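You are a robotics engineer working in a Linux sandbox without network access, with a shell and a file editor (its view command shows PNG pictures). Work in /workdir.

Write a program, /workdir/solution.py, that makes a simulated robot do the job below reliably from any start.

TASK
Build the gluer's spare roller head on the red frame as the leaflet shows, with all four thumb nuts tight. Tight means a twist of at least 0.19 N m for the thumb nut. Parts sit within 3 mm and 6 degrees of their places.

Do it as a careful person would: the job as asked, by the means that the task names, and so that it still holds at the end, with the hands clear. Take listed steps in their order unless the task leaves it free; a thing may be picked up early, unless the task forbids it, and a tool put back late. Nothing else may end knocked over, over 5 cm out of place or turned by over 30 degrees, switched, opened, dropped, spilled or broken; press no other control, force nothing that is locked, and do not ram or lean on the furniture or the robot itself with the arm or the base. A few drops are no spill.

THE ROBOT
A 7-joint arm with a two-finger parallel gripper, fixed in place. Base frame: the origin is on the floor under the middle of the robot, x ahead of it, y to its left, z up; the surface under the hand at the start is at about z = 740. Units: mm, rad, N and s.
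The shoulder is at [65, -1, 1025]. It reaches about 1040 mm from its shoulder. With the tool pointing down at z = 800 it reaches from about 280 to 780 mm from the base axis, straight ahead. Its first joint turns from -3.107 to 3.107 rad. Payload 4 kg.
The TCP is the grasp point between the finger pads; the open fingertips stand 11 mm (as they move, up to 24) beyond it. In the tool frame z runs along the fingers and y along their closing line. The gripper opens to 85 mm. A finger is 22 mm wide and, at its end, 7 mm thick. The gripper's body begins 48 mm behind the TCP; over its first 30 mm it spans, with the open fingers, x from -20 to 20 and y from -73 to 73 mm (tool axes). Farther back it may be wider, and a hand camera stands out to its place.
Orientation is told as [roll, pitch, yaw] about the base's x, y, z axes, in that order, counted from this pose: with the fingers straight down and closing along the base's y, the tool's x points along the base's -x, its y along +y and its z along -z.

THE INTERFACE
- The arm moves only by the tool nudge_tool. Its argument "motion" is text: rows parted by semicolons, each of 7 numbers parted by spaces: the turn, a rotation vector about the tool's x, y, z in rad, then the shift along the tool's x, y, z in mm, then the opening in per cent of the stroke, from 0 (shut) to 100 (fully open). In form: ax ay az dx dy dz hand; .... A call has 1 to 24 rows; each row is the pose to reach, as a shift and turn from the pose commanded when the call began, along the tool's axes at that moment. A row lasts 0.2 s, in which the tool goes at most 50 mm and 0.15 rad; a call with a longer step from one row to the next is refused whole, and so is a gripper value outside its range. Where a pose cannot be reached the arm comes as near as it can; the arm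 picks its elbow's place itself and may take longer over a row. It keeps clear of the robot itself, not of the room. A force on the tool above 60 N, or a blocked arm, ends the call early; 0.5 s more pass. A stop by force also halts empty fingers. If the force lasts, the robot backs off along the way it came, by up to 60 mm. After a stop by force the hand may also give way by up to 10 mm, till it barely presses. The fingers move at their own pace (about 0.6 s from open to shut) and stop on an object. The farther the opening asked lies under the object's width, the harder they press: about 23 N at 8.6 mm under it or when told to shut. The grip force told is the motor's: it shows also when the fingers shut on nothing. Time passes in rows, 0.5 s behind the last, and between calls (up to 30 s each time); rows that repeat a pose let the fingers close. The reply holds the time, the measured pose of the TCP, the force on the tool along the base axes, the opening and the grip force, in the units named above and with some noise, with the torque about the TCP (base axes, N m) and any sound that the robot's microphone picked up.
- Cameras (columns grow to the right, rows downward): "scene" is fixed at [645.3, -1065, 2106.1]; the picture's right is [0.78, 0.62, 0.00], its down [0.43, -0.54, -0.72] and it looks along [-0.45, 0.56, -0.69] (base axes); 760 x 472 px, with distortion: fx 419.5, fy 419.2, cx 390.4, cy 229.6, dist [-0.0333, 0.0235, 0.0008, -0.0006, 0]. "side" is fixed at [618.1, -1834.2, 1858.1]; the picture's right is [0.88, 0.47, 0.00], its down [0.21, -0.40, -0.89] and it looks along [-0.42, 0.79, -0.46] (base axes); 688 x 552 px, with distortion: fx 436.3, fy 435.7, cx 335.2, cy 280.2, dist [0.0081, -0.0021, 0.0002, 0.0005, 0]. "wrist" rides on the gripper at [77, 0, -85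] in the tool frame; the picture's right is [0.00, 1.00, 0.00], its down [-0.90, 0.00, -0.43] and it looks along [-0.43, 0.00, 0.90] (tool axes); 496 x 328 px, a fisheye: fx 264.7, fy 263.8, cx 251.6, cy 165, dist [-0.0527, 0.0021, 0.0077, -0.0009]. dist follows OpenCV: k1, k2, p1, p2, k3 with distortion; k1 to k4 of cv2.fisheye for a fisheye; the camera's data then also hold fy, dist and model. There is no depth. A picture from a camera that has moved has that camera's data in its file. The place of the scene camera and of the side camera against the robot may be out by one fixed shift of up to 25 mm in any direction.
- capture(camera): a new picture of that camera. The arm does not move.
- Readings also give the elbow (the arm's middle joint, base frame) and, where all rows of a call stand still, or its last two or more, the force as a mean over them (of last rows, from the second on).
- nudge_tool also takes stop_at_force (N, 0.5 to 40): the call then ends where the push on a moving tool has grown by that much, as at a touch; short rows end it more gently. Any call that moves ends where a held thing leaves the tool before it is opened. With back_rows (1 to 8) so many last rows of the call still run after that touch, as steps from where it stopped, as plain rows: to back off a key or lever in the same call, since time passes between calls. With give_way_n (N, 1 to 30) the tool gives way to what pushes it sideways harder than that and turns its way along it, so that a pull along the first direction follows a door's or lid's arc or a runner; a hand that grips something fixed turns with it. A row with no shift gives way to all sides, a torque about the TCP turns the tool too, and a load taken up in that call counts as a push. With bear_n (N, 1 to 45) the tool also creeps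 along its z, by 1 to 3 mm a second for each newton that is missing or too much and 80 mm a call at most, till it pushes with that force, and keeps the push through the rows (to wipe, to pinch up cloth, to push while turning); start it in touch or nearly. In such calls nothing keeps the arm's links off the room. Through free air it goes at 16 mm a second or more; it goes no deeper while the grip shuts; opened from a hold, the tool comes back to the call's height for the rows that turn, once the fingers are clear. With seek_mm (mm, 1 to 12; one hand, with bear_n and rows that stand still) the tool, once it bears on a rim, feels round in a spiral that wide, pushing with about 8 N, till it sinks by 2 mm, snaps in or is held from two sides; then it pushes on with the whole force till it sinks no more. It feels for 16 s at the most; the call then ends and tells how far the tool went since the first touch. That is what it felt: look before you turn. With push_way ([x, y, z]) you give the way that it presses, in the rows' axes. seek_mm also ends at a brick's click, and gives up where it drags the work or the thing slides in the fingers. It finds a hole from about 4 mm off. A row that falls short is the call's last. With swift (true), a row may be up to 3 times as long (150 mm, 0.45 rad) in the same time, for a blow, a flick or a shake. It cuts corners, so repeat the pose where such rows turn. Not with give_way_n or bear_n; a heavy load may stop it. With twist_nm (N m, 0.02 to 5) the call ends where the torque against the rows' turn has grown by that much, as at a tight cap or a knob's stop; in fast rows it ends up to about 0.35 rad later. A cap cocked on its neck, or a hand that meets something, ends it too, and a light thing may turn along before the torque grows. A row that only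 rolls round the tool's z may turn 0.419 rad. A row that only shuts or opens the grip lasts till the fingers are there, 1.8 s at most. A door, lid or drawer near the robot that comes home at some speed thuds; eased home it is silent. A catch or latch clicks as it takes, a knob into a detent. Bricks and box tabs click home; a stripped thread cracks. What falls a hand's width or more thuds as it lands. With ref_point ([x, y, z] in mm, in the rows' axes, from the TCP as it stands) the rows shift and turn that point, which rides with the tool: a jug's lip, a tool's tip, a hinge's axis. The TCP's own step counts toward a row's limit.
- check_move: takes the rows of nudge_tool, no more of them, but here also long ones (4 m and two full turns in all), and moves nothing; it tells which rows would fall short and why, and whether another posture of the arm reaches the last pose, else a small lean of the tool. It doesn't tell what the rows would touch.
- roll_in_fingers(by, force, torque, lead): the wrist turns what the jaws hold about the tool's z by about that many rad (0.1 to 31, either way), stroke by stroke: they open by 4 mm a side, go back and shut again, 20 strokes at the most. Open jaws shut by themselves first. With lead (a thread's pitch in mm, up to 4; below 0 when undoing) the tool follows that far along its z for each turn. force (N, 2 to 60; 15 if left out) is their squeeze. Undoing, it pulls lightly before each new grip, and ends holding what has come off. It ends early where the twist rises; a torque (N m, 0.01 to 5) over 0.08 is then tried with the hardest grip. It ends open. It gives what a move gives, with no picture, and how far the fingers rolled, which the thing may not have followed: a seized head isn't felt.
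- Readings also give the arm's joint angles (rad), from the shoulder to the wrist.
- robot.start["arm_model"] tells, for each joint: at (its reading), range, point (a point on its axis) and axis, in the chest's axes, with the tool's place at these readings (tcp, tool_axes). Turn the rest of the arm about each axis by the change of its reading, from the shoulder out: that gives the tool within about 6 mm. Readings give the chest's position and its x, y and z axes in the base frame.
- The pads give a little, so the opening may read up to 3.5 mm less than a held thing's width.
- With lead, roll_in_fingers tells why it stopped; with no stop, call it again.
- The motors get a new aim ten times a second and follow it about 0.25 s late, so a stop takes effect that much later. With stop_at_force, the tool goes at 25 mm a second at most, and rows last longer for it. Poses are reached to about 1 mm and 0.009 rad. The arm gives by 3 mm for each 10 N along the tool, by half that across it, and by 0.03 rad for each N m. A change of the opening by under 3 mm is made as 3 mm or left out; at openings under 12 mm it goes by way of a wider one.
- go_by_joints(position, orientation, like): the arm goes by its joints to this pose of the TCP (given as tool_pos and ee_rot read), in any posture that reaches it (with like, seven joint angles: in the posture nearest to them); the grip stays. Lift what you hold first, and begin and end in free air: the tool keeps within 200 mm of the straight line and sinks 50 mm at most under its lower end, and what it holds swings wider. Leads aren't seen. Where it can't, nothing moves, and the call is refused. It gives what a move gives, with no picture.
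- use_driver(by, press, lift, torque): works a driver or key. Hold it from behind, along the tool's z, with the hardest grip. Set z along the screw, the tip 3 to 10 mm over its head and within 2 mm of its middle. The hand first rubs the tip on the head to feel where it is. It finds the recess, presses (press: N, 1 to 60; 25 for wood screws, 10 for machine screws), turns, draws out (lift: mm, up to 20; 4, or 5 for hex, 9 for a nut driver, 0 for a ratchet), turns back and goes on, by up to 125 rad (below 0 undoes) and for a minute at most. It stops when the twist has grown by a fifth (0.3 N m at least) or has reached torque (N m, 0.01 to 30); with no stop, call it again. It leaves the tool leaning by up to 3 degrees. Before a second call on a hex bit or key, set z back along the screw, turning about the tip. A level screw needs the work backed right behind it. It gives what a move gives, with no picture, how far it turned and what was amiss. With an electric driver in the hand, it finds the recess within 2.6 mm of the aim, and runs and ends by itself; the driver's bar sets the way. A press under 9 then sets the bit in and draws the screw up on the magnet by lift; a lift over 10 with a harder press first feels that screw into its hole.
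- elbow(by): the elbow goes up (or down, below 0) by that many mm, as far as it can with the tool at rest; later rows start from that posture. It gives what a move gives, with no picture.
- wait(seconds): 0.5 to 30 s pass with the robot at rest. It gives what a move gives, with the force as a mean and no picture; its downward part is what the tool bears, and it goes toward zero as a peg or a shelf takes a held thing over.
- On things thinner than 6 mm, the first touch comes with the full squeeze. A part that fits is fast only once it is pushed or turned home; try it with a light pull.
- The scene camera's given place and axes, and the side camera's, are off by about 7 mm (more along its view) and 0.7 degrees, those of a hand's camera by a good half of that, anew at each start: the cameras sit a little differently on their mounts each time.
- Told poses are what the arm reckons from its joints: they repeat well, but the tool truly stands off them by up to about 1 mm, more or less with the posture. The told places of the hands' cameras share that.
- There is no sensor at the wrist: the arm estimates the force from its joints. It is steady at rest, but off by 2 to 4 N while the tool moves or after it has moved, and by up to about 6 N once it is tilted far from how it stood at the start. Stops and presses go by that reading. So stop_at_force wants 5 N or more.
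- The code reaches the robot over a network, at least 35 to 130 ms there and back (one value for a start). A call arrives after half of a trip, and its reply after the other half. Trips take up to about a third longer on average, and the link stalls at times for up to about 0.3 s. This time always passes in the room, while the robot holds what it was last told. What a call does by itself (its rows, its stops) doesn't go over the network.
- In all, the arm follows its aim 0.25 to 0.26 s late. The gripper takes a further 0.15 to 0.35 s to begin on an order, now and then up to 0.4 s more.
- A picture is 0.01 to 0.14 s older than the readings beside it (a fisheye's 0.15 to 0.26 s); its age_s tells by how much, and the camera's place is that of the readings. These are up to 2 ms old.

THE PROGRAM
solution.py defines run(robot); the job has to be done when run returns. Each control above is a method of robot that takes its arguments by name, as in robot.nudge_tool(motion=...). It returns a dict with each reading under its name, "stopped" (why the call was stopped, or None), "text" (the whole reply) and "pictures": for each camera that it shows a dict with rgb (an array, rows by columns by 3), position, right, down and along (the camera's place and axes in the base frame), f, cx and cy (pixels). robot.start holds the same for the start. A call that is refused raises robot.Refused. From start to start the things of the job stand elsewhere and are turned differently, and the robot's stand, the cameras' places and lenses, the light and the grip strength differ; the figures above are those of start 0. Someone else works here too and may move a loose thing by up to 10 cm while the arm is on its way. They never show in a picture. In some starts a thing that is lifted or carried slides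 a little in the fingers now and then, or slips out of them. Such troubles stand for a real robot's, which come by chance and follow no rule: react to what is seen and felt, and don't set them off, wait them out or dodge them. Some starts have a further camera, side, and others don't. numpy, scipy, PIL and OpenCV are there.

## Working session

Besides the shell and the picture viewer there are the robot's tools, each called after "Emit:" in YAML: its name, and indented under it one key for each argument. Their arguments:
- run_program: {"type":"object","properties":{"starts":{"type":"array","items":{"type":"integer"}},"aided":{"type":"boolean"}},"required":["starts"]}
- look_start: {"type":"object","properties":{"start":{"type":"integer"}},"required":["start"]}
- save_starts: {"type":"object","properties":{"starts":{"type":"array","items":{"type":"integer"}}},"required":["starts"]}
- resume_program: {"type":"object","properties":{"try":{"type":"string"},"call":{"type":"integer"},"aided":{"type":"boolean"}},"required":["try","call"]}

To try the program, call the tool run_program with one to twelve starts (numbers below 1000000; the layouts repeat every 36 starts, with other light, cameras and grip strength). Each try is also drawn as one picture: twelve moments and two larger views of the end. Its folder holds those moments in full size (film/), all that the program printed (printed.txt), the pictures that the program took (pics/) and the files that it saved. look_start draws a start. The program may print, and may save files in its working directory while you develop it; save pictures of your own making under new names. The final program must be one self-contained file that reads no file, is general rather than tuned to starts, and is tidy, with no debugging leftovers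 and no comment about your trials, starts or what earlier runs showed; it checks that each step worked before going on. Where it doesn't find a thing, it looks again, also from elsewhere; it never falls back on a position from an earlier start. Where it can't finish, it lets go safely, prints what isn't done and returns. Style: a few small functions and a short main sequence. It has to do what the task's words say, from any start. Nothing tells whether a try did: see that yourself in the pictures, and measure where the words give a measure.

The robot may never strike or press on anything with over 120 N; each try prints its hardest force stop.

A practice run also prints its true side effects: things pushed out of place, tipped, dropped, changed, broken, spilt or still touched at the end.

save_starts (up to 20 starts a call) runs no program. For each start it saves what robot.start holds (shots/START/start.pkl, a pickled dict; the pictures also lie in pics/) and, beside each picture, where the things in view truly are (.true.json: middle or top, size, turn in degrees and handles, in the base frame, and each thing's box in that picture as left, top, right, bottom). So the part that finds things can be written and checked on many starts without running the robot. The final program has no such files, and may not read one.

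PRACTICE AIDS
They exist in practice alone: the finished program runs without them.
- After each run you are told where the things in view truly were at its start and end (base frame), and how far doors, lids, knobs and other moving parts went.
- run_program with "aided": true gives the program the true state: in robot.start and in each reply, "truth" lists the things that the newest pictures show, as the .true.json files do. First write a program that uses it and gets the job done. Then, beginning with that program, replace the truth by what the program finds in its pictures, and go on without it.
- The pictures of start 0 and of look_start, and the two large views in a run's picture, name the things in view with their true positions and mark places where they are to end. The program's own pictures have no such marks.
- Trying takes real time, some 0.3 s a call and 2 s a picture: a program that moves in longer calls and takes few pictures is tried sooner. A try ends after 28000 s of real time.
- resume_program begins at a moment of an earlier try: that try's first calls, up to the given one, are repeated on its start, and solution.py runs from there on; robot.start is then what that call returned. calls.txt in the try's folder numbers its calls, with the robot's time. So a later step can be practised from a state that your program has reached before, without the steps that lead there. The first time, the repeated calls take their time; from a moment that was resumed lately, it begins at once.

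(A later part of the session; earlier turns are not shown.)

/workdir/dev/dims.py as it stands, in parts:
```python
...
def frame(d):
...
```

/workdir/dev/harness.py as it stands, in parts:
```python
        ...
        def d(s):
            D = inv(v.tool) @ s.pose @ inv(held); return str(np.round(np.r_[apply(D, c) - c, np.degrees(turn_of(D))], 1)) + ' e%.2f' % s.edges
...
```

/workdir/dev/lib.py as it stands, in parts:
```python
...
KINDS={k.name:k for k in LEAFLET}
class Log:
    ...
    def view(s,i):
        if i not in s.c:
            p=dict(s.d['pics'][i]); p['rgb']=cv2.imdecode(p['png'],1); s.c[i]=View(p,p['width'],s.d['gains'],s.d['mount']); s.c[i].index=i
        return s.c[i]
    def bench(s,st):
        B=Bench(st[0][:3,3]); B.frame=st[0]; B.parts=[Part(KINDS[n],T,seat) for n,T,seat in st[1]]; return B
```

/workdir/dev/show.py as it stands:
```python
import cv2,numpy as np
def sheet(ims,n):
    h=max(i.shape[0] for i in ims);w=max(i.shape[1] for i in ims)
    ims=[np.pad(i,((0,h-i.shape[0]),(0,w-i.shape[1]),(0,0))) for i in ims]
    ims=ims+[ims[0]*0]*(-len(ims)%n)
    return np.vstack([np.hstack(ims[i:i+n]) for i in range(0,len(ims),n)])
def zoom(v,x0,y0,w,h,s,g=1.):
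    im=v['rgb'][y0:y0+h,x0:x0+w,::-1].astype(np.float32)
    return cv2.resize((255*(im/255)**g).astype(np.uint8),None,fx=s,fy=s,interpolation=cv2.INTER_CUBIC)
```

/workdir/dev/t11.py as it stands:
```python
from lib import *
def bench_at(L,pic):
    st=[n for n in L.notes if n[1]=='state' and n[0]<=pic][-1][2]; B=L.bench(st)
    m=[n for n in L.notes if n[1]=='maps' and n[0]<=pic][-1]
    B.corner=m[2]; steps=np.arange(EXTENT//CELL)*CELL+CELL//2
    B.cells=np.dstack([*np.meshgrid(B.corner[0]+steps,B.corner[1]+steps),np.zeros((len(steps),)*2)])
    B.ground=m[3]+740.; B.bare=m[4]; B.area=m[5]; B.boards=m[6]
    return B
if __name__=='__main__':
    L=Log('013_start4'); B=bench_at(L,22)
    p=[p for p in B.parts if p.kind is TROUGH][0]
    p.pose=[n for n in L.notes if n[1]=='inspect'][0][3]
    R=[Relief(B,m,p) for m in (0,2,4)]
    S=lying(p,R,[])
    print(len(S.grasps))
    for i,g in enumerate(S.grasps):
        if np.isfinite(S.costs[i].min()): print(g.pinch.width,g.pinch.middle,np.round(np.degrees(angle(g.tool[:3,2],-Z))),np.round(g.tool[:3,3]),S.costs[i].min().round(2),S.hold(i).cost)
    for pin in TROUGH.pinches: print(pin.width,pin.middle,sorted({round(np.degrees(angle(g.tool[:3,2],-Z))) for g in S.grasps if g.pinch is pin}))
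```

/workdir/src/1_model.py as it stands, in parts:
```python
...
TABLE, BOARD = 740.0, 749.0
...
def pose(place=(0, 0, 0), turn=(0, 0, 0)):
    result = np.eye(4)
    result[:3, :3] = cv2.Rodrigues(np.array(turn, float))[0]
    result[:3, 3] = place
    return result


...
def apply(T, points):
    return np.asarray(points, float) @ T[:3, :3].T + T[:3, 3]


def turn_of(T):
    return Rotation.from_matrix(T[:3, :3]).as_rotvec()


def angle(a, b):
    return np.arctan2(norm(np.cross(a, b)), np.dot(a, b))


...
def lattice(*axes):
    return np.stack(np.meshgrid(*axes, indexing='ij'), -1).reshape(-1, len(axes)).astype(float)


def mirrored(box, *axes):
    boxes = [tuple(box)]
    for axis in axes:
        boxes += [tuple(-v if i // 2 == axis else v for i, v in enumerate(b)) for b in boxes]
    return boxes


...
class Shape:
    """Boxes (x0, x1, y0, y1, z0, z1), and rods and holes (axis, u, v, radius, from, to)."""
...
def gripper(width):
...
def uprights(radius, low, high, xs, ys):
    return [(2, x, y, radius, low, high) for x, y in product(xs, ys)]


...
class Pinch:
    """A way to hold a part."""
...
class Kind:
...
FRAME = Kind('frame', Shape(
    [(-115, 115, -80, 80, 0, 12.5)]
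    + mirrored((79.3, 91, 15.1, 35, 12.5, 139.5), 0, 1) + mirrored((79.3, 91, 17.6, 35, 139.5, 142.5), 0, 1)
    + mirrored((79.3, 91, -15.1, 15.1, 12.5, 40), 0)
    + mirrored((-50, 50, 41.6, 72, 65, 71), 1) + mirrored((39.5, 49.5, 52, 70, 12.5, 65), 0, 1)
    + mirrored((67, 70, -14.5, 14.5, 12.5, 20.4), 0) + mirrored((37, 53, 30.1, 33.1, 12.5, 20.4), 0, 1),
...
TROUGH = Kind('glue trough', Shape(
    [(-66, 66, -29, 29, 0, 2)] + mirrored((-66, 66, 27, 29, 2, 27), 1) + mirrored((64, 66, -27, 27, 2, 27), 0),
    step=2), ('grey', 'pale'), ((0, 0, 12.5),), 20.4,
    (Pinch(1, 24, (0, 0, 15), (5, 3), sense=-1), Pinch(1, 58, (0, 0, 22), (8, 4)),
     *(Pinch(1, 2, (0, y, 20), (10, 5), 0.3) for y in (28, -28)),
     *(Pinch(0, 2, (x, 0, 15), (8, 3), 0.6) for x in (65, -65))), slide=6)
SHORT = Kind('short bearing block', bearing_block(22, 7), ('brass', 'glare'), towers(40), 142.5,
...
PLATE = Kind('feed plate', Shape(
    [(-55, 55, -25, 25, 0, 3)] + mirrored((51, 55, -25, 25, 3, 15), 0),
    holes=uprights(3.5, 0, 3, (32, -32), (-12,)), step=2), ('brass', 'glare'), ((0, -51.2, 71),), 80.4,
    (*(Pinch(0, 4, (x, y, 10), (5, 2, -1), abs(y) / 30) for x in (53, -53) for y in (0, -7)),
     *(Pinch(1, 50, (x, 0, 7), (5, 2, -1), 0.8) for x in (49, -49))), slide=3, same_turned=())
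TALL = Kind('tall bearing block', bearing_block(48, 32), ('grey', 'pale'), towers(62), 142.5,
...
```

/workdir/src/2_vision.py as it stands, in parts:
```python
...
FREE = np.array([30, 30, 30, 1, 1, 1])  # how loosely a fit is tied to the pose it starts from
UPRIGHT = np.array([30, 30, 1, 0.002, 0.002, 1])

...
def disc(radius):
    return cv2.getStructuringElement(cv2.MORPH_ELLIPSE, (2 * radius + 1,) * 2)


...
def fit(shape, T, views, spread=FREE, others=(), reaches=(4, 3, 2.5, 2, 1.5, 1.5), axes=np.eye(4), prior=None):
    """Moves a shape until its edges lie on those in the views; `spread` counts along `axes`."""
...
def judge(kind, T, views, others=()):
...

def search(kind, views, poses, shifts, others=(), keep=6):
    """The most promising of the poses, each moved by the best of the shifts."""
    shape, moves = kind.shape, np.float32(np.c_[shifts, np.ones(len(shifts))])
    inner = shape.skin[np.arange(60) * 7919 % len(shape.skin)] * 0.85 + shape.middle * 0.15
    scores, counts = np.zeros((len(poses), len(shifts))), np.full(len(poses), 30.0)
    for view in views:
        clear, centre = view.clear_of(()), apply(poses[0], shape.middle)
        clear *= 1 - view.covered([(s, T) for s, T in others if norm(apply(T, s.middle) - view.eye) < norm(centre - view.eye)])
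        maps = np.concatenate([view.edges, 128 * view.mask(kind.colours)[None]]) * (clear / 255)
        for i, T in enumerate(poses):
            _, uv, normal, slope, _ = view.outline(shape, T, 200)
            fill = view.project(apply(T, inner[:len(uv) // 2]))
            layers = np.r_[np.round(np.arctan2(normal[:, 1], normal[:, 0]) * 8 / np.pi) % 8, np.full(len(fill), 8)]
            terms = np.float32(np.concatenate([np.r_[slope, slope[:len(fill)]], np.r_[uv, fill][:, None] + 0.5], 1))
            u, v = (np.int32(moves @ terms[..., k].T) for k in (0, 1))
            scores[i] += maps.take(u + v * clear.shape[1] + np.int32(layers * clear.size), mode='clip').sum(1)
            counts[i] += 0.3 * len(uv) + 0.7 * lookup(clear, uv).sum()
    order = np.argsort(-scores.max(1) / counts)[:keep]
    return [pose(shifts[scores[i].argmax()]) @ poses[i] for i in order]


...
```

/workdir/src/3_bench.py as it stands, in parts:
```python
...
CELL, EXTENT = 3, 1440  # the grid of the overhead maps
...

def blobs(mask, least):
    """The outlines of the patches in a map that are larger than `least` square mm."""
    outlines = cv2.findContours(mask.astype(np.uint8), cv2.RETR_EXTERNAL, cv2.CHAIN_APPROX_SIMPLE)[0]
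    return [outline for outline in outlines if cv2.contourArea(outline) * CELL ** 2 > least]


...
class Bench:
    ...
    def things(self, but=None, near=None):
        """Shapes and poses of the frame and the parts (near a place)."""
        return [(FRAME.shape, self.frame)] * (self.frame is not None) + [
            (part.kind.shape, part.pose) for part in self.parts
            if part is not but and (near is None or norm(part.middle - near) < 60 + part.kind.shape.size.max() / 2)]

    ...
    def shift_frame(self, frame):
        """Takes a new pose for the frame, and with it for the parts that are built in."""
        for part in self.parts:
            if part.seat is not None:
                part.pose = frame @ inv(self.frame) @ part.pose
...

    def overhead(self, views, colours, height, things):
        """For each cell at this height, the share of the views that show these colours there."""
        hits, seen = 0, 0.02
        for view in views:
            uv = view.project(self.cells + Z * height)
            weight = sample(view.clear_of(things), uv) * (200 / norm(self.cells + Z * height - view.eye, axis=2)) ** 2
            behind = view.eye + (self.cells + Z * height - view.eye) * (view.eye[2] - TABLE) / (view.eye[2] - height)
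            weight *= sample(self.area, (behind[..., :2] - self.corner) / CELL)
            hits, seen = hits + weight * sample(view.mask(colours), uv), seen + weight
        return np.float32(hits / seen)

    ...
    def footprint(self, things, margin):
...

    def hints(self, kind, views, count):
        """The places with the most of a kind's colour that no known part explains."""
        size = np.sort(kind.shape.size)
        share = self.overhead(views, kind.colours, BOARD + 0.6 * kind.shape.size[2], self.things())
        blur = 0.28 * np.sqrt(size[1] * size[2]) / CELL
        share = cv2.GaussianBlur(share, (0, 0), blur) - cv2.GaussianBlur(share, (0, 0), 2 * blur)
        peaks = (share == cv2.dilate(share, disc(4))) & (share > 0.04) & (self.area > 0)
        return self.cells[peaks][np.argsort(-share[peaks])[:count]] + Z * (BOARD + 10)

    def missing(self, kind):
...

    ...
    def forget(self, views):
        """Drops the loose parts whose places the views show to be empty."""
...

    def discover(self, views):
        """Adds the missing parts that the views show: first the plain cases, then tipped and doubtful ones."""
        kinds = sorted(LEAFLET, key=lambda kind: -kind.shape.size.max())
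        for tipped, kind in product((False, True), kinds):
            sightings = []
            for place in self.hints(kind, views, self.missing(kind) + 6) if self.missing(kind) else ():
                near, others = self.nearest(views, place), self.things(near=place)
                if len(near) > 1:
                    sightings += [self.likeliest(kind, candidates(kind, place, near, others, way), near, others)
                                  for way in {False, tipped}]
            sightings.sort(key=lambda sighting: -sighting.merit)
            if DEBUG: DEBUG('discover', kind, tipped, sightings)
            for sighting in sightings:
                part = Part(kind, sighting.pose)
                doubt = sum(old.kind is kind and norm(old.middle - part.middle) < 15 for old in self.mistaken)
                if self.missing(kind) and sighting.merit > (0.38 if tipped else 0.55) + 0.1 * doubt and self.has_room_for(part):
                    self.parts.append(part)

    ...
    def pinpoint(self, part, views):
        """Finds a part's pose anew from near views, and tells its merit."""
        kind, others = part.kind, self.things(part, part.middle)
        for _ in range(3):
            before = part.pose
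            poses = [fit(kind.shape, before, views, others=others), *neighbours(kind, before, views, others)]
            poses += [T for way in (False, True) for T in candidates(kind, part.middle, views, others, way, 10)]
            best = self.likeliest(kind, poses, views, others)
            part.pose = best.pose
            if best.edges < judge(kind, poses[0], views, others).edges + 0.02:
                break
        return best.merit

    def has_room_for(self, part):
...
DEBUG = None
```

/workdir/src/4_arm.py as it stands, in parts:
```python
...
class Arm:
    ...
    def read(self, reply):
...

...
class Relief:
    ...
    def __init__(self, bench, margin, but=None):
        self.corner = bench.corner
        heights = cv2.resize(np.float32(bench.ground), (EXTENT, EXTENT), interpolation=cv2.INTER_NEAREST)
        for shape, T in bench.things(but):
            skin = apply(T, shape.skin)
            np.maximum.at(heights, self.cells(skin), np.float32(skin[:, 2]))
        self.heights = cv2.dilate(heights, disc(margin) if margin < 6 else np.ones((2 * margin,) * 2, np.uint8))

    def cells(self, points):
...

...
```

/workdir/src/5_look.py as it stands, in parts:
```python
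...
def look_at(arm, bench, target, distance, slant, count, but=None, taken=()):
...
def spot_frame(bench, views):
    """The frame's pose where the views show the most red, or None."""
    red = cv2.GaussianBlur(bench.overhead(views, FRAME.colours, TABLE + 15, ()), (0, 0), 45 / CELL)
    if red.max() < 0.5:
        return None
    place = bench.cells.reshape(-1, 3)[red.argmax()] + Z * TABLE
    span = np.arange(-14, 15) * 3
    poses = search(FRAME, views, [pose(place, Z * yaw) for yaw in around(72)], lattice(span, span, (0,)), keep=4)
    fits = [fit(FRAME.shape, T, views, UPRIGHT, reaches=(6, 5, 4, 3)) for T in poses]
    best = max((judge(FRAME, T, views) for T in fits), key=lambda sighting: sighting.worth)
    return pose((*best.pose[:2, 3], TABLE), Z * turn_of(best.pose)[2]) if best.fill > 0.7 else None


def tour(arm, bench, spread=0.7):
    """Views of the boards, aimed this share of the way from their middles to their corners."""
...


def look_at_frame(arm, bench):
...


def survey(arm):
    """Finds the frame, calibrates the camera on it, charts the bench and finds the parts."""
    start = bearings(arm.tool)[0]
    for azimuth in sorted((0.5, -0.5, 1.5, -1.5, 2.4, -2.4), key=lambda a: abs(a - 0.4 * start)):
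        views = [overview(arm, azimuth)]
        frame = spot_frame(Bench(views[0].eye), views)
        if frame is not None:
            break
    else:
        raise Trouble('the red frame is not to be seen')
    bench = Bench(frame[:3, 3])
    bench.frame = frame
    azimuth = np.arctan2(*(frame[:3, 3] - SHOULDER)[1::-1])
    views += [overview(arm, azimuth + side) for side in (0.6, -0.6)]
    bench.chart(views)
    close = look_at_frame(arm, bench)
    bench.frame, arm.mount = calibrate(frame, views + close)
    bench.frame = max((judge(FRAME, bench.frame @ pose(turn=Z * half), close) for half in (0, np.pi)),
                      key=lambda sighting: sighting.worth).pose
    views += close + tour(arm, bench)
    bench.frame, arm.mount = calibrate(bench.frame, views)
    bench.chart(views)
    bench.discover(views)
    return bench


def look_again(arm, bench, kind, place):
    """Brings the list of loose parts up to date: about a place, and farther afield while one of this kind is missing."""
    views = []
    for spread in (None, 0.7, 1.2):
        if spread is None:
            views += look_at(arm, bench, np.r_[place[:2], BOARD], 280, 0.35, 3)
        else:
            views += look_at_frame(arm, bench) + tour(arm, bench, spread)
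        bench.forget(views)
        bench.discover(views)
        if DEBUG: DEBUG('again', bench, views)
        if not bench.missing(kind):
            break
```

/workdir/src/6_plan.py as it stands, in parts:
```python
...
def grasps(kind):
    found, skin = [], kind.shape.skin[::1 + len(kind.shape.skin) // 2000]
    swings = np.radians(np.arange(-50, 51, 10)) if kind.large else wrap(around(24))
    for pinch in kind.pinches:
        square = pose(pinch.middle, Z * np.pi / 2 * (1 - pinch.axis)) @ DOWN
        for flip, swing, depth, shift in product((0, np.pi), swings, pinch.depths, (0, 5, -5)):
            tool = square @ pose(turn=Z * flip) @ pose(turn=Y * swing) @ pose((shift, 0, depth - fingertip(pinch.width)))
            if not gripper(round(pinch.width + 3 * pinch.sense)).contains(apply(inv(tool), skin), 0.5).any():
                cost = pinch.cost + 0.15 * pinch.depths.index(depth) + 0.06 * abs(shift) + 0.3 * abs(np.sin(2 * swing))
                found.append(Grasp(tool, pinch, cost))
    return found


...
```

View /workdir/pics/a.png

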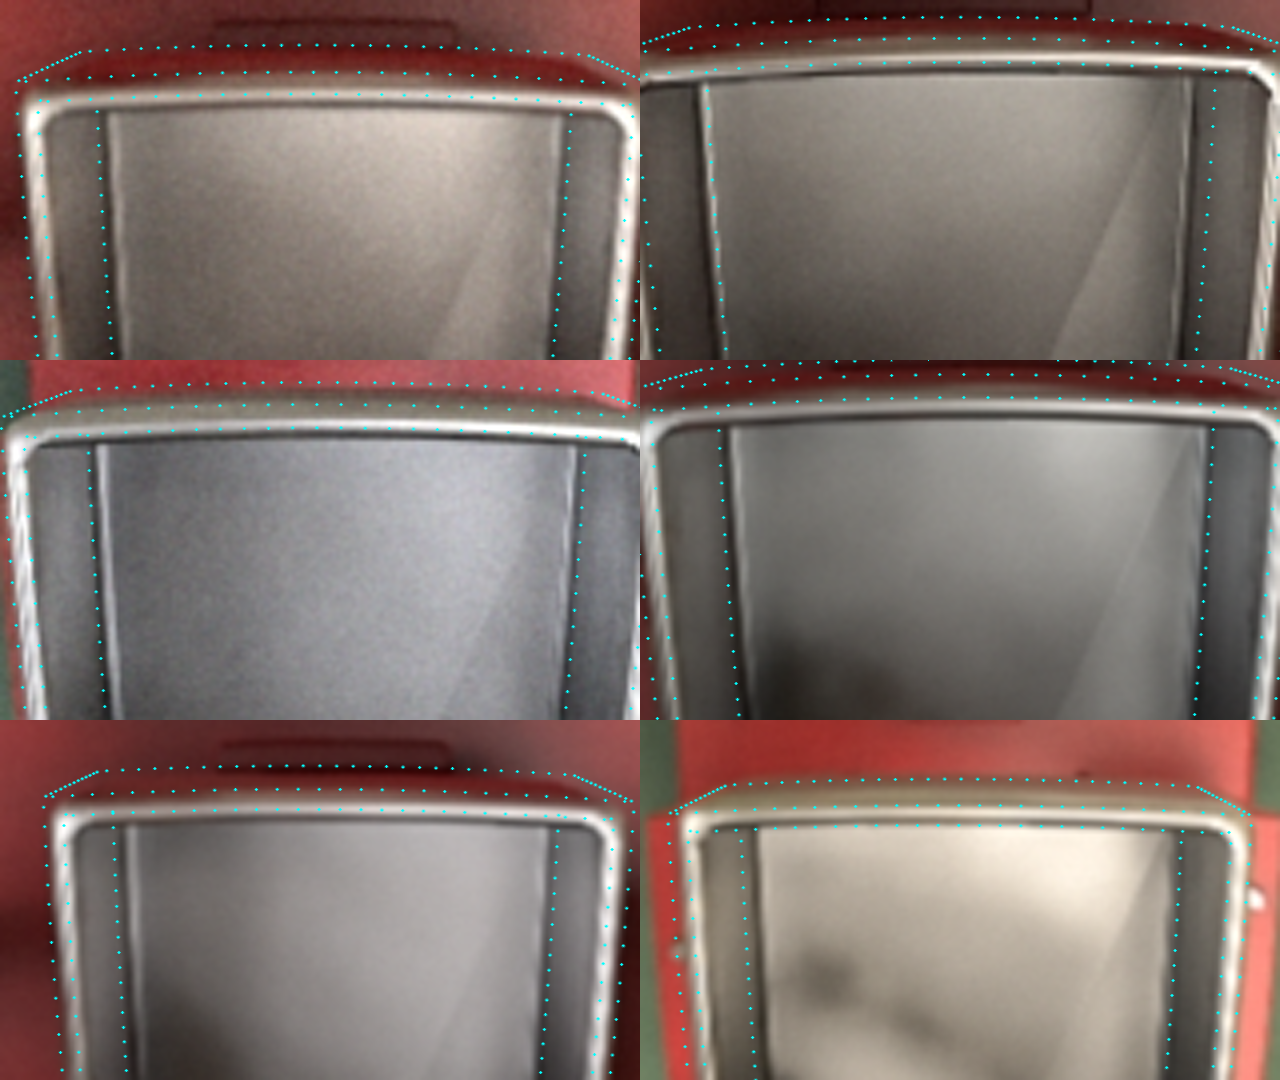

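```bash
cd /workdir && for s in 3 14; do echo "--- $s"; grep -v ' hand \| frame \[' runs/019_start$s/log.txt | cut -c1-170 | tail -n +12 | tail -48; done; python dev/stat.py 019
```

```text
--- 3
p29 grip 0.8 30.3 0.1
p30 TROUBLE the glue trough has shifted too far in the fingers
p33 again missing [] 222 MB 95 cpu
p36 == glue trough [746.  35. 753.] tilt 1 merit 0.72 t 340.7
p36 plan w24 o10 lean1 c0.0 > w24 o16 lean0 c0.5 at [417. 462. 750.] tip [ 0.  0. 12.] True
p36 grip 0.78 30.3 0.2
p37 TROUBLE the glue trough has shifted too far in the fingers
p40 again missing [] 222 MB 103 cpu
p43 == glue trough [747.  35. 753.] tilt 1 merit 0.72 t 422.2
p43 plan w24 o10 lean1 c0.0 > w24 o16 lean0 c0.5 at [417. 462. 750.] tip [ 0.  0. 12.] True
p43 grip 0.25 30.0 0.0
p44 TROUBLE the glue trough has shifted too far in the fingers
p47 again missing [] 222 MB 110 cpu
p50 == glue trough [746.  35. 753.] tilt 0 merit 0.71 t 497.2
p50 plan w24 o10 lean0 c0.0 > w24 o16 lean0 c0.5 at [417. 462. 751.] tip [ 0.  0. 12.] True
p50 grip 0.71 30.0 0.0
p51 TROUBLE the glue trough has shifted too far in the fingers
p54 again missing [] 222 MB 116 cpu
p57 == glue trough [747.  35. 753.] tilt 0 merit 0.71 t 575.7
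p57 plan w24 o10 lean0 c0.0 > w24 o16 lean0 c0.5 at [417. 462. 751.] tip [ 0.  0. 12.] True
p57 grip 0.68 30.3 0.1
p58 TROUBLE the glue trough has shifted too far in the fingers
p61 again missing [] 222 MB 124 cpu
p64 == glue trough [748.  35. 753.] tilt 1 merit 0.72 t 653.4
p64 plan w24 o10 lean1 c0.0 > w24 o16 lean0 c0.5 at [416. 462. 752.] tip [ 0.  0. 12.] True
p64 grip 0.49 30.0 0.0
p65 TROUBLE the glue trough has shifted too far in the fingers
p68 again missing [] 222 MB 131 cpu
p71 == glue trough [747.  35. 753.] tilt 1 merit 0.72 t 724.3
p71 plan w24 o10 lean1 c0.0 > w24 o16 lean0 c0.5 at [417. 462. 750.] tip [ 0.  0. 12.] True
p71 grip 0.82 29.7 0.1
p72 TROUBLE the glue trough has shifted too far in the fingers
p75 again missing [] 222 MB 138 cpu
p78 == glue trough [748.  35. 753.] tilt 1 merit 0.70 t 801.2
p78 plan w24 o10 lean1 c0.0 > w24 o16 lean0 c0.5 at [417. 462. 750.] tip [ 0.  0. 12.] True
p78 grip 0.85 30.0 0.1
p79 TROUBLE the glue trough has shifted too far in the fingers
p82 again missing [] 222 MB 145 cpu
p82 end 222 MB 145 cpu
--- 14
p68 check shift 0.8 tilt 0.1 [ 0.1 -0.3  0.7] e0.62 l2584
p71 == short bearing block [373. 340. 751.] tilt 0 merit 0.68 t 767.9
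p71 plan w41 o55 lean0 c0.0 > w41 o55 lean0 c0.1 at [ -7. 536. 740.] tip [0. 0. 7.] False
p71 grip 1.04 40.7 29.8
p75 == short bearing block [558.  47. 760.] tilt 1 merit 0.73 t 842.2
p75 plan w21 o35 lean1 c0.0 > w21 o29 lean0 c0.5 at [524. 332. 780.] tip [0. 0. 9.] True
p75 grip 0.6 21.2 29.9
p77 lowered 99.13 106.5
p77 seek [ 2.31 -1.92 35.44] stopped in row 2: it sank and bears again, or is held from two sides; 
p78 TROUBLE the short bearing block has shifted too far in the fingers
p78 again missing [] 220 MB 160 cpu
p81 == short bearing block [559.  48. 760.] tilt 0 merit 0.71 t 937.4
p81 plan w21 o35 lean0 c0.0 > w21 o29 lean1 c0.5 at [522. 333. 778.] tip [0. 0. 9.] True
p81 grip 0.53 21.2 29.8
p83 lowered 99.26 106.5
p83 seek [ 2.58 -1.72 37.29] stopped in row 2: it sank and bears again, or is held from two sides; 
p84 lowered 100.06 106.5
p84 seek [ 2.34 -0.72 47.68] stopped in row 2: it sank and bears again, or is held from two sides; 
p85 lowered 99.85 106.5
p85 seek [ 1.61 -1.88 16.58] 
p85 TROUBLE the short bearing block does not go into its place
p85 again missing [] 220 MB 169 cpu
p88 == short bearing block [558.  47. 760.] tilt 1 merit 0.71 t 1067.5
p88 plan w21 o35 lean1 c0.0 > w21 o29 lean1 c0.5 at [522. 333. 778.] tip [0. 0. 9.] True
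p88 grip 0.77 21.2 29.6
p90 lowered 100.9 106.5
p90 seek [ 2.35 -2.   26.34] 
p91 lowered 99.92 106.5
p91 seek [ 1.8  -0.97 15.95] 
p92 lowered 100.74 106.5
p92 seek [ 2.3  -0.62 70.47] stopped in row 2: it sank and bears again, or is held from two sides; 
p92 TROUBLE the short bearing block does not go into its place
p92 again missing [] 224 MB 177 cpu
p95 == short bearing block [557.  46. 761.] tilt 0 merit 0.74 t 1199.0
p95 plan w21 o35 lean0 c0.0 > w21 o29 lean1 c0.5 at [521. 333. 777.] tip [0. 0. 9.] True
p95 grip 0.46 21.2 29.9
p97 lowered 99.65 106.5
p97 seek [ 1.69 -1.04 15.78] 
p98 lowered 99.68 106.5
p98 seek [ 2.04 -1.09 16.1 ] 
p99 lowered 99.87 106.5
p99 seek [ 2.23 -2.22 30.41] 
p99 travel tool_pos: [526.0, 333.1, 953.3] / wrist_force: [0.3, 1.8, 0.4] / ft_torque: [0.07, 0.04, 0.23] / gripper_width: 0.0 / gripper_force: 22.0 / stopped in row 6: t
p99 TROUBLE the arm did not get where it should
p99 again missing [] 224 MB 186 cpu
p102 == short bearing block [532. 326. 928.] tilt 178 merit 0.16 t 1321.0
p102 TROUBLE the short bearing block is not where it was
p102 end 224 MB 196 cpu
glue trough  w58  n 1 [-0.4  0.6  0.0  0.0 -0.7 -0.2] sd [0.0 0.0 0.0 0.0 0.0 0.0] e0.73 min0.73 slid0
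glue trough  w24  n37 [ 0.0 -0.1  0.6  0.8 -0.8  0.1] sd [0.4 0.3 0.6 1.2 0.8 0.3] e0.66 min0.42 slid9
short bearin w21  n27 [-0.5  0.0  0.1  0.1  1.2  0.2] sd [0.6 0.2 0.2 0.5 0.6 0.4] e0.57 min0.50 slid0
ribbed glue  w47  n 3 [-0.1  0.2  0.3  0.0 -1.0  0.3] sd [0.4 0.1 0.4 0.0 0.4 0.2] e0.64 min0.61 slid0
stripper com w4   n 5 [ 0.3  0.2  0.3 -0.2 -1.0  0.1] sd [0.7 0.1 0.4 0.6 0.4 0.3] e0.61 min0.35 slid1
feed plate   w4   n 4 [0.4 0.1 0.3 1.1 0.1 0.1] sd [0.4 0.4 0.3 0.6 1.6 1.2] e0.48 min0.28 slid3
tall bearing w21  n 6 [ 0.3  0.2 -0.4  0.1  1.1  0.2] sd [0.5 0.2 0.6 0.5 0.4 0.4] e0.57 min0.45 slid1
chrome rolle w36  n 3 [ 0.0  0.0 -0.1  0.0 -0.8  0.2] sd [0.2 0.2 0.4 0.0 0.7 0.2] e0.49 min0.46 slid0
keeper block w21  n 6 [-0.1  0.2  0.1  0.0 -0.3  0.2] sd [0.4 0.0 0.1 0.4 1.5 0.2] e0.51 min0.40 slid1
green buffer w20  n 6 [-0.2  0.2  0.1  0.1 -0.8  0.0] sd [0.3 0.0 0.1 0.3 0.4 0.0] e0.77 min0.66 slid0
bridge bar   w18  n11 [-0.3  0.1  0.1  0.3 -0.8  0.3] sd [0.6 0.1 0.2 0.7 0.6 0.2] e0.65 min0.59 slid3
thumb nut    w24  n 6 [-0.2  0.2 -0.1  0.1 -0.8  0.0] sd [0.6 0.1 0.1 0.4 0.9 0.0] e0.63 min0.54 slid0
glue trough  w2   n 7 [-0.5 -0.2  0.4  0.1  0.6 -0.2] sd [0.5 0.4 0.5 0.4 1.2 0.4] e0.69 min0.52 slid2
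keeper block w41  n 1 [-1.1  0.1  0.8 -0.8 -1.1  0.2] sd [0.0 0.0 0.0 0.0 0.0 0.0] e0.70 min0.70 slid1
short bearin w41  n 1 [-0.3  0.1 -0.1  0.2 -1.9  0.7] sd [0.0 0.0 0.0 0.0 0.0 0.0] e0.71 min0.71 slid0
glue trough  8 . 8 1 7 9 6 . 8 8 | 0:6.6,1.0,0.9 1:-0.6,-0.2,1.5 11:-2.0,0.5,-4.5 12:-1.9,0.3,1.0 14:-2.4,-1.3,1.8 15:1.0,0.7,2.1 4:0.2,0.7,2.5 8:3.1,-0.9,2.8
short bearin . . . 99 95 7 7 6 7 . . | 12:-1.1,0.4,0.3 12:-0.3,-0.0,0.8 14:2.3,-1.9,35.4 14:2.6,-1.7,37.3 14:2.3,-0.7,47.7 14:1.6,-1.9,16.6 14:2.4,-2.0,26.3 14:1.8,-1.0,15.9
ribbed glue  . . . | 
stripper com . . . | 
feed plate   . . . | 
tall bearing 7 8 . 9 9 . | 11:0.6,1.1,1.2 11:0.8,1.0,1.1 12:-1.6,-1.5,45.0 12:-0.6,-1.3,0.6 8:0.4,-1.4,0.4
chrome rolle . . . | 
keeper block . . . . . . | 
green buffer . . . . . . | 
bridge bar   . . . . . . . . . . . | 
thumb nut    . 2 . . . . | 11:0.4,0.8,0.8
glue trough  n10 [ 0.2 -0.1  1.9  3.1] max [8.0 1.9 5.0 5.0] emin0.57
short bearin n 7 [-0.1  0.2  0.0  0.8] max [0.6 1.1 0.7 1.2] emin0.48
ribbed glue  n 3 [ 0.4  0.3 -1.0  0.6] max [0.5 0.7 1.6 1.2] emin0.49
stripper com n 3 [-0.5  0.2 -0.2  1.3] max [0.6 0.9 0.4 1.6] emin0.70
feed plate   n 3 [ 0.1 -0.5 -0.4  0.5] max [0.9 0.6 0.8 1.1] emin0.64
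tall bearing n 6 [-0.1  0.3 -0.2  0.4] max [0.6 0.5 1.4 0.7] emin0.52
chrome rolle n 3 [ 0.4 -0.1 -0.7  0.3] max [1.1 0.6 1.1 1.2] emin0.42
keeper block n 6 [-0.1  0.1 -0.2  1.4] max [0.8 0.6 1.3 3.5] emin0.53
green buffer n 6 [ 0.3  0.1 -0.6  0.6] max [1.6 0.8 1.4 2.2] emin0.81
bridge bar   n11 [ 0.5 -0.2 -1.4  3.6] max [1.5 1.0 3.2 8.8] emin0.55
thumb nut    n 6 [-0.3  0.1  0.9  1.9] max [0.6 0.6 3.2 2.6] emin0.61
```

```bash
cd /workdir && cat > dev/t19.py <<'E'
# optimise model parameters on logged inspect views
from lib import *
which=sys.argv[1]
name={'t':'glue trough','p':'feed plate'}[which]
G=[]
for r in sorted(glob.glob('runs/019_*')+glob.glob('runs/018_*')):
    if not os.path.exists(r+'/log.pkl'): continue
    L=Log(os.path.basename(r)); ins=[n for n in L.notes if n[1]=='inspect' and n[2]==name][:2]
    for n in ins: G.append((n[3],[L.view(i) for i in n[4]],FREE,np.eye(4)))
    if which=='t':
        for n in [n for n in L.notes if n[1]=='hand' and n[2]==name][1:3]:
            G.append((n[3],[L.view(n[4][0])],FREE,np.eye(4)))
G=G[:36]
print(len(G))
def trough(p):
    ox,oy,ix,iy,top,fl,bot=p
    return Shape([(-ox,ox,-oy,oy,bot,fl)]+mirrored((-ox,ox,iy,oy,fl,top),1)+mirrored((ix,ox,-iy,iy,fl,top),0),step=2,grain=9)
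def plate(p):
    fy0,fy1,fx0,fx1,top,th=p
    return Shape([(-55,55,-25,25,0,th)]+mirrored((fx0,fx1,fy0,fy1,th,top),0),holes=uprights(3.5,0,th,(32,-32),(-12,)),step=2,grain=9)
make,p={'t':(trough,[66,29,64,27,27,2,0]),'p':(plate,[-22,22,51,55,15,3])}[which]
def score(p,keep=False):
    k=Kind('x',make(p),KINDS[name].colours); r=[]
    for j,(T,V,sp,ax) in enumerate(G):
        F=fit(k.shape,T,V,reaches=(2.5,2,1.5,1.5)); r.append(judge(k,F,V).edges)
        if keep: G[j]=(F,V,sp,ax)
    return np.mean(r)
p=np.array(p,float); best=score(p,True); print(p,best)
for step in (0.8,0.4,0.4,0.2):
    for i in range(len(p)-(which=='t')):
        for s in (step,-step):
            q=p.copy(); q[i]+=s; c=score(q)
            if c>best: best,p=c,q; score(p,True); break
    print(np.round(p,1),round(best,3),flush=True)
E
(timeout 550 python dev/t19.py t > /tmp/t.txt &  timeout 550 python dev/t19.py p > /tmp/p.txt; wait); cat /tmp/t.txt /tmp/p.txt
```

```text
36
[66. 29. 64. 27. 27.  2.  0.] 0.6392152265582173
[66.  29.  64.  27.  26.2  1.2  0. ] 0.645
[66.  28.6 64.  26.6 25.8  1.2  0. ] 0.666
[65.6 28.6 63.6 26.6 25.8  1.2  0. ] 0.68
[65.6 28.6 63.6 26.6 26.   1.4  0. ] 0.68
4
[-22.  22.  51.  55.  15.   3.] 0.6467402376711473
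[-21.2  22.   51.   55.   14.2   3. ] 0.664
[-21.6  21.6  51.4  55.   13.8   2.6] 0.687
[-21.6  21.6  51.4  55.   13.8   2.6] 0.687
[-21.8  21.6  51.4  55.   13.8   2.6] 0.688
```

```bash
cd /workdir && cat > dev/t20.py <<'E'
from t11 import *
L=Log('019_start11'); B=bench_at(L,15)
from scipy.spatial import cKDTree
tree=cKDTree(FRAME.shape.skin)
for i in (19,20,21):
    v=L.view(i); T=inv(B.frame)@v.tool
    print(i,np.round(T[:3,3],1),np.round(T[:3,0],2),np.round(T[:3,2],2))
    sk=gripper(24).skin; d,j=tree.query(apply(T,sk))
    for k in np.argsort(d)[:200:40]: print('   ',round(d[k],1),np.round(sk[k]),np.round(FRAME.shape.skin[j[k]]))
E
python dev/t20.py; grep -A3 'roll' runs/019_start12/log.txt | tail -12 | cut -c1-200; grep ' roll \| grip ' runs/019_start8/log.txt | tail -6;  ls runs/019_start11/film
```

```text
19 [-1.3 -0.6 65.7] [-0.95 -0.01  0.32] [-0.32 -0.   -0.95]
    3.6 [-14.  64. -24.] [19. 63. 80.]
    6.6 [-20.  37. -17.] [22. 42. 71.]
    8.6 [ -3.  37. -14.] [ 6. 42. 71.]
    10.1 [-14. -64. -24.] [ 30. -64.  80.]
    11.0 [-14. -66. -27.] [ 30. -64.  80.]
20 [-4.   0.5 68.7] [-0.93 -0.03  0.37] [-0.37  0.01 -0.93]
    5.4 [-20.  37. -14.] [19. 42. 71.]
    8.6 [ -9. -37. -14.] [ 10. -42.  71.]
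    10.5 [-11.  37. -17.] [12. 42. 71.]
    11.8 [-14. -66. -27.] [ 30. -64.  80.]
    12.6 [-14. -58. -24.] [ 30. -62.  80.]
21 [ 5.5  2.1 65.4] [-0.95 -0.01  0.32] [-0.32  0.02 -0.95]
    3.2 [-20.  37. -14.] [29. 42. 71.]
    6.3 [-14.  58. -24.] [22. 62. 80.]
    7.7 [-20.  37. -20.] [31. 42. 71.]
    8.8 [-11. -37. -17.] [ 22. -42.  71.]
    9.4 [-17. -37. -20.] [ 28. -42.  71.]
--
p143 == chrome roller [763. 200. 773.] tilt 21 merit 0.54 t 1609.7
p143 plan w36 o50 lean9 c0.1 > w36 o44 lean0 c0.0 at [533. 364. 840.] tip [ 0.  0. -8.] True
p143 grip 0.9 35.7 21.1
p144 hand [ 0.   0.  -0.6  0.  -1.5 -0. ] e0.46
--
p235 roll : 15.184 / strokes: 6 8.17 -2.64
p235 roll : 15.882 / strokes: 6 6.67 -2.79
p235 roll : 6.51 / strokes: 5 / stopped: the twist at the wrist rose to the torque asked for 6.27 -0.38
p237 check shift 3.3 tilt 2.4 [0.6 0.5 3.2] e0.61 l383
p240 == thumb nut [566. 447. 900.] tilt 2 merit 0.68 t 2850.2
p240 plan w24 o38 lean2 c0.0 > w24 o32 lean0 c0.7 at [566. 447. 897.] tip [0. 0. 5.] True
p157 grip 0.54 24.3 36.9
p163 grip 1.16 24.3 36.8
p169 grip 0.38 24.3 37.1
p175 grip 0.77 24.9 36.6
p181 grip 0.75 24.9 36.6
p187 grip 0.53 23.9 36.6
00_0s.png
01_45s.png
02_140s.png
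03_223s.png
04_356s.png
05_569s.png
06_934s.png
07_1151s.png
08_1428s.png
09_1761s.png
10_2283s.png
11_2766s.png
```

```bash
cd /workdir && cp -r src /tmp/src_019 && python - <<'E'
import re
def sub(f,a,b,n=1):
    s=open(f).read(); assert s.count(a)>=1,(f,a); open(f,'w').write(s.replace(a,b) if n==0 else s.replace(a,b,n))
f='src/1_model.py'
sub(f,"""    [(-66, 66, -29, 29, 0, 2)] + mirrored((-66, 66, 27, 29, 2, 27), 1) + mirrored((64, 66, -27, 27, 2, 27), 0),
""","""    [(-65.6, 65.6, -28.6, 28.6, 0, 1.5)] + mirrored((-65.6, 65.6, 26.6, 28.6, 1.5, 26.2), 1)
    + mirrored((63.6, 65.6, -26.6, 26.6, 1.5, 26.2), 0),
""")
sub(f,"(Pinch(1, 24, (0, 0, 15), (5, 3), sense=-1), Pinch(1, 58, (0, 0, 22), (8, 4)),","(Pinch(1, 24, (0, 0, 15), (3,), sense=-1), Pinch(1, 58, (0, 0, 22), (8, 4)),")
sub(f,"for x in (65, -65))), slide=6)","for x in (65, -65))))")
sub(f,"[(-55, 55, -25, 25, 0, 3)] + mirrored((51, 55, -25, 25, 3, 15), 0),","[(-55, 55, -25, 25, 0, 2.8)] + mirrored((51.3, 55, -21.7, 21.7, 2.8, 14.2), 0),")
sub(f,"holes=uprights(3.5, 0, 3, (32, -32), (-12,))","holes=uprights(3.5, 0, 2.8, (32, -32), (-12,))")
sub(f,"*(Pinch(1, 50, (x, 0, 7), (5, 2, -1), 0.8) for x in (49, -49)))","*(Pinch(1, 44, (x, 0, 9), (4, 1), 0.8) for x in (51, -51)))")
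sub(f,"""def angle(a, b):""","""def levelled(T, middle):
    \"\"\"The pose, turned about a point of its own so that its steepest axis stands plumb.\"\"\"
    axis, pivot = T[:3, abs(T[2, :3]).argmax()], pose(apply(T, middle))
    return pivot @ pose(turn=np.cross(axis * np.sign(axis[2]), Z)) @ inv(pivot) @ T


def angle(a, b):""")
f='src/2_vision.py'
sub(f,"UPRIGHT = np.array([30, 30, 1, 0.002, 0.002, 1])","LEVEL = np.array([30, 30, 30, 1e-4, 1e-4, 1])\nSTANDING = np.array([30, 30, 0.15, 1e-4, 1e-4, 1])")
sub(f,"""def search(kind, views""","""def best_of(kind, poses, views, others=()):
    return max((judge(kind, T, views, others) for T in poses), key=lambda sighting: sighting.worth)


def level_if_likely(kind, sighting, views, others):
    \"\"\"Most things lie level, so a level pose wins unless it fits clearly worse.\"\"\"
    level = judge(kind, fit(kind.shape, levelled(sighting.pose, kind.shape.middle), views, LEVEL, others), views, others)
    return level if level.edges > sighting.edges - 0.06 else sighting


def search(kind, views""")
f='src/3_bench.py'
sub(f,'''    def hints(self, kind, views, count):
        """The places with the most of a kind's colour that no known part explains."""
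        size = np.sort(kind.shape.size)
        share = self.overhead(views, kind.colours, BOARD + 0.6 * kind.shape.size[2], self.things())
        blur = 0.28 * np.sqrt(size[1] * size[2]) / CELL
        share = cv2.GaussianBlur(share, (0, 0), blur) - cv2.GaussianBlur(share, (0, 0), 2 * blur)
        peaks = (share == cv2.dilate(share, disc(4))) & (share > 0.04) & (self.area > 0)
        return self.cells[peaks][np.argsort(-share[peaks])[:count]] + Z * (BOARD + 10)
''','''    def hints(self, kind, views, level):
        """The places with the most of a kind's colour that no known part explains; higher levels are on the frame."""
        size, on_frame = np.sort(kind.shape.size), level > BOARD
        share = self.overhead(views, kind.colours, level + 0.6 * kind.shape.size[2], self.things()[on_frame:])
        blur = 0.28 * np.sqrt(size[1] * size[2]) / CELL
        share = cv2.GaussianBlur(share, (0, 0), blur) - cv2.GaussianBlur(share, (0, 0), 2 * blur)
        region = self.footprint(self.things()[:1], 15) if on_frame else self.area
        peaks = (share == cv2.dilate(share, disc(4))) & (share > 0.04) & (region > 0)
        return self.cells[peaks][np.argsort(-share[peaks])[:self.missing(kind) + 6]] + Z * (level + 10)
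''')
sub(f,"def discover(self, views):","def discover(self, views, level=BOARD):")
sub(f,"for place in self.hints(kind, views, self.missing(kind) + 6) if self.missing(kind) else ():","for place in self.hints(kind, views, level) if views and self.missing(kind) else ():")
sub(f,"""        return best.merit
""","""        part.pose = level_if_likely(kind, best, views, others).pose
        return best.merit
""")
sub(f,'''    def overhead(self''','''    def follow_frame(self, views):
        """Finds the frame anew, if need be some way from its last pose; tells whether the views show it."""
        last, others, span = standing(self.frame), self.things()[1:], np.arange(-12, 13) * 2
        best = best_of(FRAME, [fit(FRAME.shape, last, views, STANDING, others)], views, others)
        for far in (0, 100):
            if best.edges < 0.45:
                places, turns = lattice(*[np.arange(-far, far + 1, 50)] * 2, (0,)), np.arange(-10, 11) * 0.03
                poses = [pose(place) @ last @ pose(turn=Z * turn) for place, turn in product(places, turns)]
                fits = [fit(FRAME.shape, T, views, STANDING, others, (8, 6, 4, 3, 2, 1.5, 1.5))
                        for T in search(FRAME, views, poses, lattice(span, span, (0,)), others)]
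                best = best_of(FRAME, [best.pose, *fits], views, others)
        if DEBUG: DEBUG('frame', self, best, views)
        if best.edges > 0.35:
            self.shift_frame(best.pose)
        return best.edges > 0.35

    def overhead(self''')
sub(f,'''def blobs(mask''','''def standing(T):
    """The nearest pose that stands on the bench."""
    return pose((*T[:2, 3], TABLE), Z * turn_of(T)[2])


def blobs(mask''')
f='src/4_arm.py'
sub(f,"""        self.heights = cv2.dilate(heights, disc(margin) if margin < 6 else np.ones((2 * margin,) * 2, np.uint8))
""","""        if margin < 0:
            self.heights = cv2.erode(cv2.dilate(heights, disc(1)), disc(1 - margin))
        else:
            self.heights = cv2.dilate(heights, disc(margin) if margin < 6 else np.ones((2 * margin,) * 2, np.uint8))
""")
f='src/5_look.py'
sub(f,"""    fits = [fit(FRAME.shape, T, views, UPRIGHT, reaches=(6, 5, 4, 3)) for T in poses]
    best = max((judge(FRAME, T, views) for T in fits), key=lambda sighting: sighting.worth)
    return pose((*best.pose[:2, 3], TABLE), Z * turn_of(best.pose)[2]) if best.fill > 0.7 else None
""","""    best = best_of(FRAME, [fit(FRAME.shape, T, views, LEVEL, reaches=(6, 5, 4, 3)) for T in poses], views)
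    return standing(best.pose) if best.fill > 0.7 else None
""")
sub(f,"""    bench.frame = max((judge(FRAME, bench.frame @ pose(turn=Z * half), close) for half in (0, np.pi)),
                      key=lambda sighting: sighting.worth).pose
""","""    bench.frame = best_of(FRAME, [bench.frame, bench.frame @ pose(turn=Z * np.pi)], close).pose
""")
s=open(f).read(); s=s[:s.index('def look_again')]+'''def look_again(arm, bench, kind, place):
    """Brings the list of loose parts up to date: about a place, and farther afield while one of this kind is missing."""
    views = look_at(arm, bench, np.r_[place[:2], BOARD], 280, 0.35, 3)
    for spread in (None, 0, 0.7, 1.2):
        if spread == 0:
            close = look_at_frame(arm, bench) + look_at(arm, bench, bench.frame[:3, 3] + Z * 130, 220, 0.7, 4)
            bench.follow_frame(close)
            views += close
        elif spread:
            views += tour(arm, bench, spread)
        bench.forget(views)
        bench.discover(views)
        for height in (13, 45, 71, 100, 125, 150) if spread == 0.7 else ():
            bench.discover(close, TABLE + height)
        if DEBUG: DEBUG('again', bench, views)
        if not bench.missing(kind):
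            break
'''
open(f,'w').write(s)
f='src/6_plan.py'
sub(f,"""        for flip, swing, depth, shift in product((0, np.pi), swings, pinch.depths, (0, 5, -5)):
""","""        for flip, swing, depth, shift in product((0, np.pi), swings if pinch.sense > 0 else (0,), pinch.depths, (0, 5, -5)):
""")
E
sed -n '/^def spot_frame/,/^def tour/p' src/5_look.py
```

```text
def spot_frame(bench, views):
    """The frame's pose where the views show the most red, or None."""
    red = cv2.GaussianBlur(bench.overhead(views, FRAME.colours, TABLE + 15, ()), (0, 0), 45 / CELL)
    if red.max() < 0.5:
        return None
    place = bench.cells.reshape(-1, 3)[red.argmax()] + Z * TABLE
    span = np.arange(-14, 15) * 3
    poses = search(FRAME, views, [pose(place, Z * yaw) for yaw in around(72)], lattice(span, span, (0,)), keep=4)
    best = best_of(FRAME, [fit(FRAME.shape, T, views, LEVEL, reaches=(6, 5, 4, 3)) for T in poses], views)
    return standing(best.pose) if best.fill > 0.7 else None


def tour(arm, bench, spread=0.7):
```

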